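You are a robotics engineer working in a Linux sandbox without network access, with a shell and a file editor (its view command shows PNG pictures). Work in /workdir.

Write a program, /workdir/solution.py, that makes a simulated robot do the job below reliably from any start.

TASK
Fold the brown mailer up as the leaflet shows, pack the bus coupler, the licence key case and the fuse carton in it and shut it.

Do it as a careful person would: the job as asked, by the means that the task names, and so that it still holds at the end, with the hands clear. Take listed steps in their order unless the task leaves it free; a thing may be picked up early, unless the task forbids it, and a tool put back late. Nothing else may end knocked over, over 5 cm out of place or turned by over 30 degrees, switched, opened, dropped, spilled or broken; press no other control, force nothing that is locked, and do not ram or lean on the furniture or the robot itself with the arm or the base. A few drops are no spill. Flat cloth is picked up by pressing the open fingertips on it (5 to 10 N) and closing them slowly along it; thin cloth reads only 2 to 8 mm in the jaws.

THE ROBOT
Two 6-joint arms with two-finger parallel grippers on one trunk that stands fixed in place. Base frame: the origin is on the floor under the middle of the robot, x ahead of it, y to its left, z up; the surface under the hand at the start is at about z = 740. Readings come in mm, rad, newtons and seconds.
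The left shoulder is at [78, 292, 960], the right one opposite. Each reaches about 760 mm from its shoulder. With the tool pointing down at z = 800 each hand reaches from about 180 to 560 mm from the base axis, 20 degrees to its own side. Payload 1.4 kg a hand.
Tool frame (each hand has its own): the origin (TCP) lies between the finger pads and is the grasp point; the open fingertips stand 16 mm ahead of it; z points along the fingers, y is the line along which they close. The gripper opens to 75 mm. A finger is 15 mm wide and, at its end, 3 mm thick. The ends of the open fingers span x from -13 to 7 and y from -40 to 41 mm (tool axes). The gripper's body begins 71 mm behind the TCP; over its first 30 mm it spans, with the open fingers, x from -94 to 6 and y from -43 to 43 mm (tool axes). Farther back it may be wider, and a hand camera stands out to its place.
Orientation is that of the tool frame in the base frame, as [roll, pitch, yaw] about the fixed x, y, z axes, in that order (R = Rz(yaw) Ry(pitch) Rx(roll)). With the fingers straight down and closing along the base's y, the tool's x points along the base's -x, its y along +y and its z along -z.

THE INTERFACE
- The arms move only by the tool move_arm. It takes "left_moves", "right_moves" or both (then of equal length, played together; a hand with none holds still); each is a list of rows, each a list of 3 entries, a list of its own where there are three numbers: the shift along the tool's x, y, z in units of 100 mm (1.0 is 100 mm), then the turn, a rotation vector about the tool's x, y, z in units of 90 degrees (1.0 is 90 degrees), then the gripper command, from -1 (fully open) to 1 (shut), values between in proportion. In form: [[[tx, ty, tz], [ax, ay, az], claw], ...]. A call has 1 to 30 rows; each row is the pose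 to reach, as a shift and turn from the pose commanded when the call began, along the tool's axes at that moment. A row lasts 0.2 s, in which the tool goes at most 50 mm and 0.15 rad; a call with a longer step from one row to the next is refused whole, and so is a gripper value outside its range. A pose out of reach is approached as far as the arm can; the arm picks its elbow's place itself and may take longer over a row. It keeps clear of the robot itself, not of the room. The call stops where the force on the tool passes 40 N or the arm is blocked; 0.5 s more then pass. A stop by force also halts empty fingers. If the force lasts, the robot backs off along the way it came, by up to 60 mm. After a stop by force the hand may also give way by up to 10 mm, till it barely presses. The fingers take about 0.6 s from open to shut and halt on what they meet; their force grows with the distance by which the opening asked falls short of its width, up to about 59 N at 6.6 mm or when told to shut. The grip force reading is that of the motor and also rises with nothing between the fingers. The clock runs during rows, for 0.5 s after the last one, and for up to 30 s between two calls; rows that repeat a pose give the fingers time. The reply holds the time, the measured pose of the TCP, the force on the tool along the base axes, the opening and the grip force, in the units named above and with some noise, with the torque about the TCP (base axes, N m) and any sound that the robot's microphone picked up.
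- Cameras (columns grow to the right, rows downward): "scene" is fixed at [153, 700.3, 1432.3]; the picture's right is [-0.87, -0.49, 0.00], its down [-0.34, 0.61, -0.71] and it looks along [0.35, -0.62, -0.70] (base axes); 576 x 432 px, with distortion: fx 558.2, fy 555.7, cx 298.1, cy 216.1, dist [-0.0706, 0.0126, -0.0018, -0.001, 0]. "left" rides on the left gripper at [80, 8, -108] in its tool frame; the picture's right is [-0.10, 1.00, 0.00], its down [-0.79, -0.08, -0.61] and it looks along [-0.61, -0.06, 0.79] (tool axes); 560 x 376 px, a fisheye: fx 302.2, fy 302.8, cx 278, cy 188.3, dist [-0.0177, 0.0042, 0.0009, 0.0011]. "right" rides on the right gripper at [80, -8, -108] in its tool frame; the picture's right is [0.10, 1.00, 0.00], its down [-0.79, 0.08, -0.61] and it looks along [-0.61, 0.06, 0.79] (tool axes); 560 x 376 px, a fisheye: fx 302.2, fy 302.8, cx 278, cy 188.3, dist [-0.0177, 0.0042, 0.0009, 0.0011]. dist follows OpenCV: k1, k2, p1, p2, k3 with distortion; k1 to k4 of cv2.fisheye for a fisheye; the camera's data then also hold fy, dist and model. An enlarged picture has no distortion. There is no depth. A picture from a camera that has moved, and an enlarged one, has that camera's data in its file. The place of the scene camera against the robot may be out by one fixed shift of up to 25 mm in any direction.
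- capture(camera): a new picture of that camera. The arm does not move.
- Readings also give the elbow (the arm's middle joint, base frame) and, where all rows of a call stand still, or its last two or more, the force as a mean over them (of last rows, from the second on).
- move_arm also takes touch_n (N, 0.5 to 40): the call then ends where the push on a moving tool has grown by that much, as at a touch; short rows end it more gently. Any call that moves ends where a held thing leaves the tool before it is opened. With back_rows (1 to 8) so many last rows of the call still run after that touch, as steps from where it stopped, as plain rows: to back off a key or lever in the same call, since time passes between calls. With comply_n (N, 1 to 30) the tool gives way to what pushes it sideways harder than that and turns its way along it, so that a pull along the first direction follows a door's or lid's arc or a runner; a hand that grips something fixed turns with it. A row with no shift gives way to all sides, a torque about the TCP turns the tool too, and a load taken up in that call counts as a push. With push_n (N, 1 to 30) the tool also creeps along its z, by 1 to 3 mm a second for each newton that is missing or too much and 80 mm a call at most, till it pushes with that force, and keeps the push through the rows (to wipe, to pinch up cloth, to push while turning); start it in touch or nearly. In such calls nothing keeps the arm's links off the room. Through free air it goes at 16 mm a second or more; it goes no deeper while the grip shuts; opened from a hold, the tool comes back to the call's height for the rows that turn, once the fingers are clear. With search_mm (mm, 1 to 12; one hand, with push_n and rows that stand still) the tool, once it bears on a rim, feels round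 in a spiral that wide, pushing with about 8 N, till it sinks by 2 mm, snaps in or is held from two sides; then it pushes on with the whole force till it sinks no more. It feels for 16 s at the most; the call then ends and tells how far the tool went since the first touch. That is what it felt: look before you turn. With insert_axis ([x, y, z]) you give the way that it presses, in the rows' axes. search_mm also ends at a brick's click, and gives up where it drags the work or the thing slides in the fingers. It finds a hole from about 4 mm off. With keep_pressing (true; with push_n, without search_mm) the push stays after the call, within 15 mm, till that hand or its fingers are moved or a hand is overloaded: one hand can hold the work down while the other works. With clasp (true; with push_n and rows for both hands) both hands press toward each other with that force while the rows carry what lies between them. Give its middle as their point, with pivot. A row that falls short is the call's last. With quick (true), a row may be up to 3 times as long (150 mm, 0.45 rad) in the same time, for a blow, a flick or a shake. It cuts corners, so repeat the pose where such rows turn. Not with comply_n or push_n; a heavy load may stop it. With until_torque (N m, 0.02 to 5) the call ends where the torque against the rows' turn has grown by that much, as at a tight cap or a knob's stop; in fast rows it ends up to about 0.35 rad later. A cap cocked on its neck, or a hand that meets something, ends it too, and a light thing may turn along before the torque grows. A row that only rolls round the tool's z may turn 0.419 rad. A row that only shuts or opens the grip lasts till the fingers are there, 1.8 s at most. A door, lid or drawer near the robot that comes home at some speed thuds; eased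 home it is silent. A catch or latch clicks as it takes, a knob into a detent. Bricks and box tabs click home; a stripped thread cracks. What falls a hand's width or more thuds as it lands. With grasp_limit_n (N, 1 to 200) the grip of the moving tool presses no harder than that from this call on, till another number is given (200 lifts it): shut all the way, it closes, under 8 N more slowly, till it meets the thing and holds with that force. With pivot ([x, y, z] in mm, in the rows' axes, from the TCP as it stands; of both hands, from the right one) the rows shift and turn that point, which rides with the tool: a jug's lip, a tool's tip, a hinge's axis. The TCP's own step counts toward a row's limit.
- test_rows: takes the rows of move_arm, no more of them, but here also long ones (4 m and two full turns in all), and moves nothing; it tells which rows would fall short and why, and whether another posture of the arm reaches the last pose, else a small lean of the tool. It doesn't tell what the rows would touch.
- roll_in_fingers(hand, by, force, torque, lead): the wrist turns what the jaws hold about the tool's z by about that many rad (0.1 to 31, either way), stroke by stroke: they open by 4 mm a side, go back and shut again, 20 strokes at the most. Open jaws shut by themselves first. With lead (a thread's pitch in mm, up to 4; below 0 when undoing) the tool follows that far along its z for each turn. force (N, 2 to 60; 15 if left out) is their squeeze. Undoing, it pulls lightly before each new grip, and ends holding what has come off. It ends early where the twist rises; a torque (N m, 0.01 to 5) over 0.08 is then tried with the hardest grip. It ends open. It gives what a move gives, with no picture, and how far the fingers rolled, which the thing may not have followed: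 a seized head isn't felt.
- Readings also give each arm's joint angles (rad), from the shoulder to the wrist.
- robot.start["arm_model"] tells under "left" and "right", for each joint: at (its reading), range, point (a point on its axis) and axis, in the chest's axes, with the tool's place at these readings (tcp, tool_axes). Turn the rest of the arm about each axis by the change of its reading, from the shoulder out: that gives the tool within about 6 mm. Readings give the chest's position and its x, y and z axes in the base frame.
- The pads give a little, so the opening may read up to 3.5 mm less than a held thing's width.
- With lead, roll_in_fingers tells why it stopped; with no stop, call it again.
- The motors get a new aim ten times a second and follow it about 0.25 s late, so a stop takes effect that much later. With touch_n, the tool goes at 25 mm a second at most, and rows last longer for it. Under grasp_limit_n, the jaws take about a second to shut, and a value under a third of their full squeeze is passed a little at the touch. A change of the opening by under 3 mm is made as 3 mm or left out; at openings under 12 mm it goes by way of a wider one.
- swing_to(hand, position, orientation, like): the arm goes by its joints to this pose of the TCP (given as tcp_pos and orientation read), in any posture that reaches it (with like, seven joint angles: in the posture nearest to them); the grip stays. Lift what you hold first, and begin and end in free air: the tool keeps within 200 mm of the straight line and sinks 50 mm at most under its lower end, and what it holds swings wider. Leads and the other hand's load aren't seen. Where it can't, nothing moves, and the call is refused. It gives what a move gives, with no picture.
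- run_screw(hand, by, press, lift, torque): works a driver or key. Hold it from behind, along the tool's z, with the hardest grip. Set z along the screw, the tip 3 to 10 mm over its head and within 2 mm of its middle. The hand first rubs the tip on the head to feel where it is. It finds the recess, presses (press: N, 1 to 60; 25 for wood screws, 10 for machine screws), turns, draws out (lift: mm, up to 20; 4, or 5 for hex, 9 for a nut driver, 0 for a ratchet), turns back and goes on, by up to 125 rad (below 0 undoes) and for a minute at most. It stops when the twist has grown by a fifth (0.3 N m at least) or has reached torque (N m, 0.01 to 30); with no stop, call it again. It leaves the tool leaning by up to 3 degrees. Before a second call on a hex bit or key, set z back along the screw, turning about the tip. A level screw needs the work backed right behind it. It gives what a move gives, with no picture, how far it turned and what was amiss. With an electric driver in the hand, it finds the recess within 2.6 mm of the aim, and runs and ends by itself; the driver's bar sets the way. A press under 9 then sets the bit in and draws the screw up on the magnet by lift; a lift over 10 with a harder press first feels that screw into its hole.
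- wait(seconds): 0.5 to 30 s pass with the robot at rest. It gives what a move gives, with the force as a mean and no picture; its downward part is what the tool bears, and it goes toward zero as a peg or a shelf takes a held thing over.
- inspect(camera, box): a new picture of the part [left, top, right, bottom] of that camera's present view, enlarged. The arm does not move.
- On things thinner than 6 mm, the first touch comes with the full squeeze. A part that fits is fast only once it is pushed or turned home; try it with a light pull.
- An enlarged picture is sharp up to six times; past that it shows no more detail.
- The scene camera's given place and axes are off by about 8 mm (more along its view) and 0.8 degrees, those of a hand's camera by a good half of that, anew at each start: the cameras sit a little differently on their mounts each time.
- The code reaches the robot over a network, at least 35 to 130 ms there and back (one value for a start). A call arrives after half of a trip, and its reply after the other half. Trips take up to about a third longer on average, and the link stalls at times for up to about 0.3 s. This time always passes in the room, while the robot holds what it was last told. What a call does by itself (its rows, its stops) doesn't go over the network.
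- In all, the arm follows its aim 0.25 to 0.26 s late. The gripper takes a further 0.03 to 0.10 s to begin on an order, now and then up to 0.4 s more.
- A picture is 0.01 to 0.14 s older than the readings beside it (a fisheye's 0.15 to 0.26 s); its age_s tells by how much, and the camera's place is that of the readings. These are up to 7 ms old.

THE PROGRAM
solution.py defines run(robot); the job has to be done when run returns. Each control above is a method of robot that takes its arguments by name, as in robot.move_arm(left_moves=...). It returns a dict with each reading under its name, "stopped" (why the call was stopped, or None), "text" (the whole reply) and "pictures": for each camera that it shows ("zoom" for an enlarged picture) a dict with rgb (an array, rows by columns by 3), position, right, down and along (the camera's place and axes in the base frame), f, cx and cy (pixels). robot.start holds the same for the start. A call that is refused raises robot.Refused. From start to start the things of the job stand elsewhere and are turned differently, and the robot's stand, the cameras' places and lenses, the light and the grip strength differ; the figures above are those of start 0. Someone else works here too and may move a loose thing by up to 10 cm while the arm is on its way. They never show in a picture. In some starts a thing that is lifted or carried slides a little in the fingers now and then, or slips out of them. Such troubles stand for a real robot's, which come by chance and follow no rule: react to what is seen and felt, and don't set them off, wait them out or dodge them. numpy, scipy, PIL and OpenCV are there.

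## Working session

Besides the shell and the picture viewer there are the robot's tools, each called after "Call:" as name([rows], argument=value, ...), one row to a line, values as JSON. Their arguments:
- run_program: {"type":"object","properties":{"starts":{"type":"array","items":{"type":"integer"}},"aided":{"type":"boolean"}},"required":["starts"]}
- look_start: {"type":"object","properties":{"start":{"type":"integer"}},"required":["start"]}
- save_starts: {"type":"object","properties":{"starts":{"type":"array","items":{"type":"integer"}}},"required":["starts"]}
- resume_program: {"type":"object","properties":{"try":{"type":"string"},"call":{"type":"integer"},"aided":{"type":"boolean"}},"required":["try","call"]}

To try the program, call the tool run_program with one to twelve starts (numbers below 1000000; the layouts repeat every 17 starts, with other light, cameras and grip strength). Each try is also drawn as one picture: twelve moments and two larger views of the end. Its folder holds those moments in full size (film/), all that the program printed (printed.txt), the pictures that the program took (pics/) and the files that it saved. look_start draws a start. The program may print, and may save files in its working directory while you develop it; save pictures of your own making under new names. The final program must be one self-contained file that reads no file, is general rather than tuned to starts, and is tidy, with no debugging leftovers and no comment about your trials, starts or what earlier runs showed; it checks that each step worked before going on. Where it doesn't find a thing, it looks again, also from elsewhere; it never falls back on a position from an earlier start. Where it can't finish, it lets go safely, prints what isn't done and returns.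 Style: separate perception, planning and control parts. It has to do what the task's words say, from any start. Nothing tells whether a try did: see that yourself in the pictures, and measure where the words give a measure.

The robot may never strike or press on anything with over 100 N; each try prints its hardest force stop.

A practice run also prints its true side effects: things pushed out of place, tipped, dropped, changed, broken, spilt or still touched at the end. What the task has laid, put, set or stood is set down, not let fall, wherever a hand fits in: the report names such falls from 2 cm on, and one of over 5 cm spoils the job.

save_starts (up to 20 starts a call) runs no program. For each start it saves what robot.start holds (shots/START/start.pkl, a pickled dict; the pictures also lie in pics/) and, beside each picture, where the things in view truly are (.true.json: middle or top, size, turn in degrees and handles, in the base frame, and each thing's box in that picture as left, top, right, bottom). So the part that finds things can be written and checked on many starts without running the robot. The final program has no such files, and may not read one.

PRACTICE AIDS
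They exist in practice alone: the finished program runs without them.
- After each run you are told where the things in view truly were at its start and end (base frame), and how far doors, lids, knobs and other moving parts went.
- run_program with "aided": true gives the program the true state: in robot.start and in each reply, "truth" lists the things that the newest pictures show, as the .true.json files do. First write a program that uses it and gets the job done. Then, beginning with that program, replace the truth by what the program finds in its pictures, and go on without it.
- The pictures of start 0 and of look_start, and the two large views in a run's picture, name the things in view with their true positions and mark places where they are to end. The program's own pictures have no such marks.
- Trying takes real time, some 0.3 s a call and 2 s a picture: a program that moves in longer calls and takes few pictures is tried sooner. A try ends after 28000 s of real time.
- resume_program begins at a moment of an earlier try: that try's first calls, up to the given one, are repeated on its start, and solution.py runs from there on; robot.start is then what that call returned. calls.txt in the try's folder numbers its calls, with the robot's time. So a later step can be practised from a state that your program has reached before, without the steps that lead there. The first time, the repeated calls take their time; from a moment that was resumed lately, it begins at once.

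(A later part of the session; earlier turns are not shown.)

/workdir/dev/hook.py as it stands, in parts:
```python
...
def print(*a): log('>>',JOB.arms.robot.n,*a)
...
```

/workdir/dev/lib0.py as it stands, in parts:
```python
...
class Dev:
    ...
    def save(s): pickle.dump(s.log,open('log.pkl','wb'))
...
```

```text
truly, at the start (base frame, mm): brown mailer middle [322.0, 86.0, 741.0], turned -57.0 degrees; bus coupler middle [506.0, -125.0, 748.0], turned 82.0 degrees; brown mailer inside top [325.0, 88.0, 743.0], turned -57.0 degrees; licence key case middle [243.0, -199.0, 748.0], turned 92.0 degrees; fuse carton middle [509.0, 365.0, 748.0], turned 171.0 degrees; brown mailer right front ear middle [308.0, -51.0, 741.0], turned to -0.0 degrees (shut 90.0, open 0.0); brown mailer right wall top middle [410.0, -51.0, 741.0], turned to -0.0 degrees (shut 90.0, open 0.0); brown mailer right outer wall middle [389.0, -18.0, 741.0], turned to -0.0 degrees (shut 90.0, open 0.0); brown mailer right inner wall middle [430.0, -83.0, 741.0], turned to -0.0 degrees (shut 90.0, open 0.0); brown mailer front wall middle [249.0, 40.0, 741.0], turned to 0.0 degrees (shut 90.0, open 0.0); brown mailer left outer wall middle [255.0, 191.0, 741.0], turned to -0.0 degrees (shut 90.0, open 0.0); brown mailer left back ear middle [336.0, 223.0, 741.0], turned to 0.0 degrees (shut 90.0, open 0.0); brown mailer back wall middle [395.0, 133.0, 741.0], turned to -0.0 degrees (shut 90.0, open 0.0); brown mailer left wall top middle [234.0, 223.0, 741.0], turned to -0.0 degrees (shut 90.0, open 0.0); brown mailer left front ear middle [192.0, 131.0, 741.0], turned to -0.0 degrees (shut 90.0, open 0.0); brown mailer right back ear middle [452.0, 42.0, 741.0], turned to 0.0 degrees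 (shut 90.0, open 0.0)
truly, at the end (base frame, mm): brown mailer middle [395.0, 3.0, 741.0], turned -84.0 degrees; brown mailer inside top [399.0, 3.0, 743.0], turned -84.0 degrees; licence key case middle [397.0, 3.0, 767.0], turned 95.0 degrees; fuse carton middle [397.0, -4.0, 783.0], turned 97.0 degrees; folded blue t-shirt middle [395.0, -410.0, 771.0], turned -89.0 degrees; earplugs middle [202.0, -460.0, 762.0], turned -90.0 degrees; folded blue t-shirt middle [398.0, -406.0, 750.0], turned -92.0 degrees; brown mailer left wall top middle [386.0, 88.0, 813.0], turned to 89.5 degrees (shut 90.0, open 0.0); brown mailer right wall top middle [403.0, -82.0, 812.0], turned to 90.4 degrees (shut 90.0, open 0.0); brown mailer left outer wall middle [386.0, 91.0, 777.0], turned to 89.6 degrees (shut 90.0, open 0.0); brown mailer left inner wall middle [387.0, 84.0, 778.0], turned to 89.9 degrees (shut 90.0, open 0.0); brown mailer left lid wing middle [389.0, 79.0, 784.0], turned to 91.5 degrees (shut 90.0, open 0.0); brown mailer right outer wall middle [403.0, -85.0, 777.0], turned to 89.6 degrees (shut 90.0, open 0.0); brown mailer right inner wall middle [403.0, -78.0, 778.0], turned to 89.0 degrees (shut 90.0, open 0.0); brown mailer right lid wing middle [404.0, -73.0, 784.0], turned to 91.6 degrees (shut 90.0, open 0.0); brown mailer lid middle [395.0, 3.0, 810.0], turned to 91.6 degrees (shut 90.0, open 0.0)
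truly, parts that move: brown mailer right front ear turns from 90 (shut) to 0 (open) degrees: -0 at the start, -7.7 to 151.5 on the way, 89.5 at the end; brown mailer right wall top turns from 90 (shut) to 0 (open) degrees: -0 at the start, -0 to 95.4 on the way, 90.4 at the end; brown mailer right outer wall turns from 90 (shut) to 0 (open) degrees: -0 at the start, -0 to 90.3 on the way, 89.6 at the end; brown mailer right inner wall turns from 90 (shut) to 0 (open) degrees: -0 at the start, -0 to 111.3 on the way, 89 at the end; brown mailer front wall turns from 90 (shut) to 0 (open) degrees: 0 at the start, 0 to 138.8 on the way, 89.3 at the end; brown mailer left outer wall turns from 90 (shut) to 0 (open) degrees: -0 at the start, -0.1 to 90.3 on the way, 89.6 at the end; brown mailer left back ear turns from 90 (shut) to 0 (open) degrees: 0 at the start, -24.8 to 151.1 on the way, 89.5 at the end; brown mailer back wall turns from 90 (shut) to 0 (open) degrees: -0 at the start, -0 to 145.6 on the way, 91.1 at the end
The mailer is folded, packed and shut.

start 171: the program ran to its end; ended at 1047 s after 513 calls; force stops 0; side effects: none; picture: runs/106_start171/film.png
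truly, at the start (base frame, mm): brown mailer middle [427.0, 135.0, 741.0], turned 88.0 degrees; bus coupler middle [369.0, -219.0, 748.0], turned 3.0 degrees; brown mailer inside top [423.0, 135.0, 743.0], turned 88.0 degrees; licence key case middle [609.0, -133.0, 748.0], turned -153.0 degrees; fuse carton middle [476.0, 418.0, 748.0], turned 94.0 degrees; brown mailer right back ear middle [345.0, 246.0, 741.0], turned to 0.0 degrees (shut 90.0, open 0.0); brown mailer back wall middle [339.0, 138.0, 741.0], turned to -0.0 degrees (shut 90.0, open 0.0); brown mailer right lid wing middle [258.0, 244.0, 741.0], turned to 0.0 degrees (shut 90.0, open 0.0); brown mailer left lid wing middle [252.0, 38.0, 741.0], turned to 0.0 degrees (shut 90.0, open 0.0); brown mailer lid middle [254.0, 141.0, 741.0], turned to -0.0 degrees (shut 90.0, open 0.0); brown mailer right outer wall middle [430.0, 259.0, 741.0], turned to -0.0 degrees (shut 90.0, open 0.0); brown mailer left back ear middle [338.0, 30.0, 741.0], turned to 0.0 degrees (shut 90.0, open 0.0); brown mailer right wall top middle [432.0, 298.0, 741.0], turned to -0.0 degrees (shut 90.0, open 0.0); brown mailer left inner wall middle [420.0, -65.0, 741.0], turned to -0.0 degrees (shut 90.0, open 0.0); brown mailer left wall top middle [422.0, -28.0, 741.0], turned to -0.0 degrees (shut 90.0, open 0.0); brown mailer right inner wall middle [433.0, 336.0, 741.0], turned to -0.0 degrees (shut 90.0, open 0.0)
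truly, at the end (base frame, mm): brown mailer middle [394.0, -3.0, 741.0], turned -90.0 degrees; brown mailer inside top [398.0, -3.0, 743.0], turned -90.0 degrees; licence key case middle [396.0, 1.0, 767.0], turned -89.0 degrees; fuse carton middle [395.0, -6.0, 783.0], turned -89.0 degrees; earplugs middle [252.0, -460.0, 762.0], turned -90.0 degrees; folded blue t-shirt middle [445.0, -412.0, 771.0], turned -89.0 degrees; folded blue t-shirt middle [448.0, -408.0, 750.0], turned -91.0 degrees; brown mailer right wall top middle [393.0, -88.0, 813.0], turned to 88.5 degrees (shut 90.0, open 0.0); brown mailer left wall top middle [394.0, 82.0, 813.0], turned to 88.0 degrees (shut 90.0, open 0.0); brown mailer right outer wall middle [393.0, -92.0, 777.0], turned to 89.6 degrees (shut 90.0, open 0.0); brown mailer right inner wall middle [393.0, -84.0, 778.0], turned to 90.9 degrees (shut 90.0, open 0.0); brown mailer right lid wing middle [395.0, -80.0, 784.0], turned to 89.7 degrees (shut 90.0, open 0.0); brown mailer left outer wall middle [394.0, 86.0, 777.0], turned to 89.6 degrees (shut 90.0, open 0.0); brown mailer left inner wall middle [394.0, 78.0, 778.0], turned to 91.4 degrees (shut 90.0, open 0.0); brown mailer left lid wing middle [396.0, 74.0, 784.0], turned to 90.3 degrees (shut 90.0, open 0.0); brown mailer lid middle [394.0, -3.0, 810.0], turned to 91.6 degrees (shut 90.0, open 0.0)
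truly, parts that move: brown mailer right back ear turns from 90 (shut) to 0 (open) degrees: 0 at the start, -22.9 to 143.4 on the way, 89.4 at the end; brown mailer back wall turns from 90 (shut) to 0 (open) degrees: -0 at the start, -0 to 144.9 on the way, 91.1 at the end; brown mailer right lid wing turns from 90 (shut) to 0 (open) degrees: 0 at the start, 0 to 153.2 on the way, 89.7 at the end; brown mailer left lid wing turns from 90 (shut) to 0 (open) degrees: 0 at the start, 0 to 158.5 on the way, 90.3 at the end; brown mailer lid turns from 90 (shut) to 0 (open) degrees: -0 at the start, -4 to 91.6 on the way, 91.6 at the end; brown mailer right outer wall turns from 90 (shut) to 0 (open) degrees: -0 at the start, -0 to 90.3 on the way, 89.6 at the end; brown mailer left back ear turns from 90 (shut) to 0 (open) degrees: 0 at the start, -22.9 to 151.6 on the way, 89.5 at the end; brown mailer right wall top turns from 90 (shut) to 0 (open) degrees: -0 at the start, -0 to 91.7 on the way, 88.5 at the end
The mailer is folded, packed and shut.

start 172: the program ran to its end; ended at 1157 s after 539 calls; force stops 0; side effects: none; picture: runs/106_start172/film.png
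truly, at the start (base frame, mm): brown mailer middle [455.0, 53.0, 741.0], turned -71.0 degrees; bus coupler middle [284.0, -161.0, 748.0], turned 84.0 degrees; brown mailer inside top [459.0, 54.0, 743.0], turned -71.0 degrees; licence key case middle [553.0, -258.0, 748.0], turned 91.0 degrees; fuse carton middle [521.0, 296.0, 748.0], turned -171.0 degrees; brown mailer left front ear middle [339.0, 126.0, 741.0], turned to -0.0 degrees (shut 90.0, open 0.0); brown mailer front wall middle [373.0, 24.0, 741.0], turned to 0.0 degrees (shut 90.0, open 0.0); brown mailer left outer wall middle [414.0, 170.0, 741.0], turned to -0.0 degrees (shut 90.0, open 0.0); brown mailer left wall top middle [401.0, 206.0, 741.0], turned to -0.0 degrees (shut 90.0, open 0.0); brown mailer left inner wall middle [389.0, 242.0, 741.0], turned to -0.0 degrees (shut 90.0, open 0.0); brown mailer left back ear middle [500.0, 183.0, 741.0], turned to 0.0 degrees (shut 90.0, open 0.0); brown mailer right front ear middle [410.0, -77.0, 741.0], turned to -0.0 degrees (shut 90.0, open 0.0); brown mailer back wall middle [537.0, 81.0, 741.0], turned to -0.0 degrees (shut 90.0, open 0.0); brown mailer right outer wall middle [496.0, -64.0, 741.0], turned to -0.0 degrees (shut 90.0, open 0.0); brown mailer right wall top middle [509.0, -101.0, 741.0], turned to -0.0 degrees (shut 90.0, open 0.0); brown mailer right inner wall middle [521.0, -137.0, 741.0], turned to -0.0 degrees (shut 90.0, open 0.0)
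truly, at the end (base frame, mm): brown mailer middle [393.0, 1.0, 741.0], turned -90.0 degrees; brown mailer inside top [397.0, 1.0, 743.0], turned -90.0 degrees; licence key case middle [395.0, 0.0, 767.0], turned -90.0 degrees; fuse carton middle [396.0, -4.0, 783.0], turned 89.0 degrees; earplugs middle [302.0, -510.0, 762.0], turned -90.0 degrees; brown mailer left wall top middle [394.0, 86.0, 813.0], turned to 87.8 degrees (shut 90.0, open 0.0); brown mailer right wall top middle [393.0, -84.0, 813.0], turned to 88.8 degrees (shut 90.0, open 0.0); brown mailer left outer wall middle [394.0, 90.0, 777.0], turned to 89.6 degrees (shut 90.0, open 0.0); folded blue t-shirt middle [496.0, -462.0, 771.0], turned -89.0 degrees; brown mailer right outer wall middle [393.0, -87.0, 777.0], turned to 89.6 degrees (shut 90.0, open 0.0); brown mailer left inner wall middle [394.0, 82.0, 778.0], turned to 91.6 degrees (shut 90.0, open 0.0); brown mailer left lid wing middle [396.0, 77.0, 784.0], turned to 91.8 degrees (shut 90.0, open 0.0); brown mailer right inner wall middle [393.0, -80.0, 778.0], turned to 90.6 degrees (shut 90.0, open 0.0); brown mailer right lid wing middle [395.0, -75.0, 784.0], turned to 91.1 degrees (shut 90.0, open 0.0); folded blue t-shirt middle [498.0, -458.0, 750.0], turned -91.0 degrees; brown mailer lid middle [394.0, 1.0, 810.0], turned to 91.6 degrees (shut 90.0, open 0.0)
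truly, parts that move: brown mailer left front ear turns from 90 (shut) to 0 (open) degrees: -0 at the start, -8.9 to 152 on the way, 89.5 at the end; brown mailer front wall turns from 90 (shut) to 0 (open) degrees: 0 at the start, 0 to 139.4 on the way, 89.3 at the end; brown mailer left outer wall turns from 90 (shut) to 0 (open) degrees: -0 at the start, -0 to 90.3 on the way, 89.6 at the end; brown mailer left wall top turns from 90 (shut) to 0 (open) degrees: -0 at the start, -0 to 94 on the way, 87.8 at the end; brown mailer left inner wall turns from 90 (shut) to 0 (open) degrees: -0 at the start, -0.1 to 112.4 on the way, 91.6 at the end; brown mailer left back ear turns from 90 (shut) to 0 (open) degrees: 0 at the start, -26.1 to 153 on the way, 89.5 at the end; brown mailer right front ear turns from 90 (shut) to 0 (open) degrees: -0 at the start, -8.9 to 151.2 on the way, 89.5 at the end; brown mailer back wall turns from 90 (shut) to 0 (open) degrees: -0 at the start, -0 to 146 on the way, 91.1 at the end
Letting go while packing the licence key case: the licence key case no longer lies where it was seen
The mailer is folded, packed and shut.

start 173: the program ran to its end; ended at 995 s after 474 calls; force stops 0; side effects: none; picture: runs/106_start173/film.png
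truly, at the start (base frame, mm): brown mailer middle [353.0, 80.0, 741.0], turned -114.0 degrees; bus coupler middle [523.0, -153.0, 748.0], turned 22.0 degrees; brown mailer inside top [357.0, 78.0, 743.0], turned -114.0 degrees; licence key case middle [311.0, -207.0, 748.0], turned -157.0 degrees; fuse carton middle [613.0, 321.0, 748.0], turned -33.0 degrees; brown mailer right inner wall middle [271.0, -104.0, 741.0], turned to -0.0 degrees (shut 90.0, open 0.0); brown mailer right wall top middle [286.0, -69.0, 741.0], turned to -0.0 degrees (shut 90.0, open 0.0); brown mailer right outer wall middle [302.0, -34.0, 741.0], turned to -0.0 degrees (shut 90.0, open 0.0); brown mailer right back ear middle [387.0, -54.0, 741.0], turned to 0.0 degrees (shut 90.0, open 0.0); brown mailer front wall middle [274.0, 115.0, 741.0], turned to 0.0 degrees (shut 90.0, open 0.0); brown mailer right front ear middle [231.0, 16.0, 741.0], turned to -0.0 degrees (shut 90.0, open 0.0); brown mailer right lid wing middle [467.0, -85.0, 741.0], turned to 0.0 degrees (shut 90.0, open 0.0); brown mailer left front ear middle [319.0, 213.0, 741.0], turned to -0.0 degrees (shut 90.0, open 0.0); brown mailer left outer wall middle [404.0, 193.0, 741.0], turned to -0.0 degrees (shut 90.0, open 0.0); brown mailer back wall middle [433.0, 44.0, 741.0], turned to -0.0 degrees (shut 90.0, open 0.0); brown mailer left wall top middle [420.0, 228.0, 741.0], turned to -0.0 degrees (shut 90.0, open 0.0)
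truly, at the end (base frame, mm): brown mailer middle [383.0, -6.0, 741.0], turned -88.0 degrees; brown mailer inside top [387.0, -6.0, 743.0], turned -88.0 degrees; licence key case middle [385.0, -5.0, 767.0], turned -87.0 degrees; fuse carton middle [386.0, -10.0, 783.0], turned -87.0 degrees; brown mailer left wall top middle [380.0, 79.0, 813.0], turned to 89.1 degrees (shut 90.0, open 0.0); earplugs middle [302.0, -560.0, 762.0], turned -90.0 degrees; brown mailer right wall top middle [386.0, -91.0, 813.0], turned to 89.7 degrees (shut 90.0, open 0.0); brown mailer left outer wall middle [380.0, 82.0, 777.0], turned to 89.6 degrees (shut 90.0, open 0.0); brown mailer right outer wall middle [387.0, -95.0, 777.0], turned to 89.6 degrees (shut 90.0, open 0.0); brown mailer left inner wall middle [380.0, 75.0, 778.0], turned to 90.4 degrees (shut 90.0, open 0.0); brown mailer left lid wing middle [382.0, 70.0, 784.0], turned to 92.2 degrees (shut 90.0, open 0.0); brown mailer right inner wall middle [386.0, -88.0, 778.0], turned to 89.7 degrees (shut 90.0, open 0.0); brown mailer right lid wing middle [388.0, -82.0, 784.0], turned to 92.6 degrees (shut 90.0, open 0.0); folded blue t-shirt middle [496.0, -512.0, 771.0], turned -89.0 degrees; folded blue t-shirt middle [499.0, -508.0, 750.0], turned -91.0 degrees; brown mailer lid middle [383.0, -6.0, 810.0], turned to 91.6 degrees (shut 90.0, open 0.0)
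truly, parts that move: brown mailer right inner wall turns from 90 (shut) to 0 (open) degrees: -0 at the start, -0 to 111.3 on the way, 89.7 at the end; brown mailer right wall top turns from 90 (shut) to 0 (open) degrees: -0 at the start, -0 to 98.1 on the way, 89.7 at the end; brown mailer right outer wall turns from 90 (shut) to 0 (open) degrees: -0 at the start, -0 to 90.3 on the way, 89.6 at the end; brown mailer right back ear turns from 90 (shut) to 0 (open) degrees: 0 at the start, -27.8 to 143.4 on the way, 89.5 at the end; brown mailer front wall turns from 90 (shut) to 0 (open) degrees: 0 at the start, 0 to 139 on the way, 89.3 at the end; brown mailer right front ear turns from 90 (shut) to 0 (open) degrees: -0 at the start, -8.1 to 152.7 on the way, 89.5 at the end; brown mailer right lid wing turns from 90 (shut) to 0 (open) degrees: 0 at the start, 0 to 157.9 on the way, 92.6 at the end; brown mailer left front ear turns from 90 (shut) to 0 (open) degrees: -0 at the start, -8.1 to 153.1 on the way, 89.5 at the end
The mailer is folded, packed and shut.
```

```bash
cd /workdir; cmp solution.py bak/solution_106.py && echo same
python3 - <<'E'
L=[l.split() for l in open('runs/106_start164/calls.txt')]
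t=[float(l[1]) for l in L]
c=[(int(l[0]),l[3][0],round(b-a,1)) for l,a,b in zip(L,[0]+t,t)]
print(' '.join(('[%d]'%n if n%10==0 else '')+('c' if k=='c' else 'W' if k=='w' else '%.1f'%t) for n,k,t in c[280:420]))
import os
fs=sorted(f[:-4] for f in os.listdir('runs/106_start164/pics') if f.endswith('.png')); print(' '.join(f[:5] for f in fs if 325<int(f[:3])<480))
E
ls runs/106_start164/film
```

```text
same
2.5 4.1 1.6 2.0 3.2 1.8 c 2.1 c [290]1.1 0.9 1.0 c 3.6 1.8 2.6 0.6 1.0 0.9 [300]2.5 3.0 1.4 1.3 0.8 1.6 2.1 1.4 3.8 c [310]2.2 c 1.8 c 2.4 4.7 c c 1.8 c [320]c 1.8 c c 3.2 5.0 c 2.0 c 1.0 [330]1.0 1.0 c 3.5 1.8 1.3 1.6 2.2 2.2 3.8 [340]c 2.2 c 1.8 c 2.4 4.7 c c 1.8 [350]c c 1.8 c c 3.2 4.9 c 2.0 c [360]1.0 1.0 1.0 c 5.7 1.4 1.2 1.6 2.2 2.0 [370]3.8 c 2.2 c 1.9 c 2.5 4.6 c c [380]1.9 c c 1.8 c c 3.2 4.9 c 2.0 [390]c 1.0 1.0 0.9 c 3.4 1.8 1.8 2.7 1.6 [400]1.5 1.6 1.6 2.4 1.8 c 2.2 c 1.9 c [410]2.5 4.6 c 3.4 2.6 c 1.9 c 1.0 1.0 [420]1.0
332_r 334_r 338_r 354_r 357_r 359_r 362_l 363_r 365_l 366_r 368_l 369_r 372_r 374_r 378_r 387_r 389_r 391_r 394_l 395_r 397_l 398_r 400_l 401_r 404_r 406_r 410_r 419_r 421_r 423_r 426_l 427_r 429_l 430_r 432_l 433_r 436_r 438_r 443_r 454_r 456_r 458_r 461_r 464_r 466_r 471_r
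00_0s.png
01_42s.png
02_80s.png
03_139s.png
04_199s.png
05_279s.png
06_346s.png
07_495s.png
08_683s.png
09_844s.png
10_990s.png
11_1109s.png
```

```bash
cd /workdir; python3 - <<'E'
from PIL import Image, ImageDraw
d='runs/106_start164/pics/'
ns=[332,338,372,374,378,404,406,410,436,438,443,456]
W=Image.new('RGB',(4*380,3*280))
for i,n in enumerate(ns):
    im=Image.open(d+'%d_right.png'%n).crop((90,20,470,300)); ImageDraw.Draw(im).text((4,4),str(n),fill='yellow')
    W.paste(im,((i%4)*380,(i//4)*280))
W.save('tmp/a.png')
E
```

```text
(no output)
```

View /workdir/tmp/a.png

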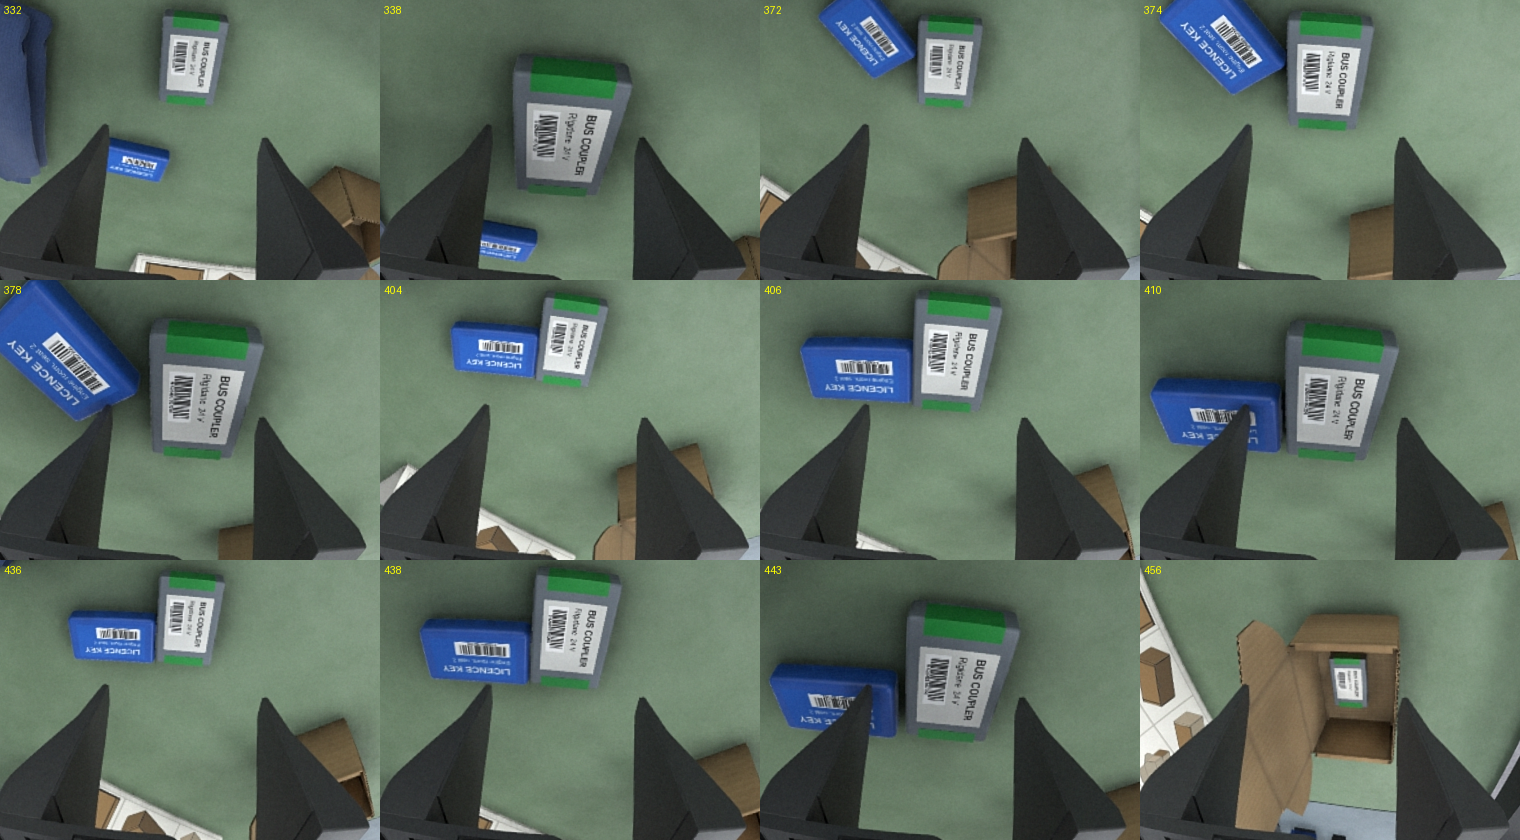

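```bash
cd /workdir; ls; cmp solution.py bak/solution_106.py && echo same; wc -l src/*.py; ls runs | tail -15
```

```text
bak
dev
pics
runs
shots
solution.py
src
start0
tmp
same
  114 src/a_base.py
  119 src/b_arm.py
  175 src/c_mailer.py
  379 src/d_vision.py
  352 src/e_plan.py
  136 src/f_control.py
  744 src/g_job.py
   23 src/h_main.py
 2042 total
103_start161
104_start153
105_start153
106_start162
106_start163
106_start164
106_start165
106_start166
106_start167
106_start168
106_start169
106_start170
106_start171
106_start172
106_start173
```

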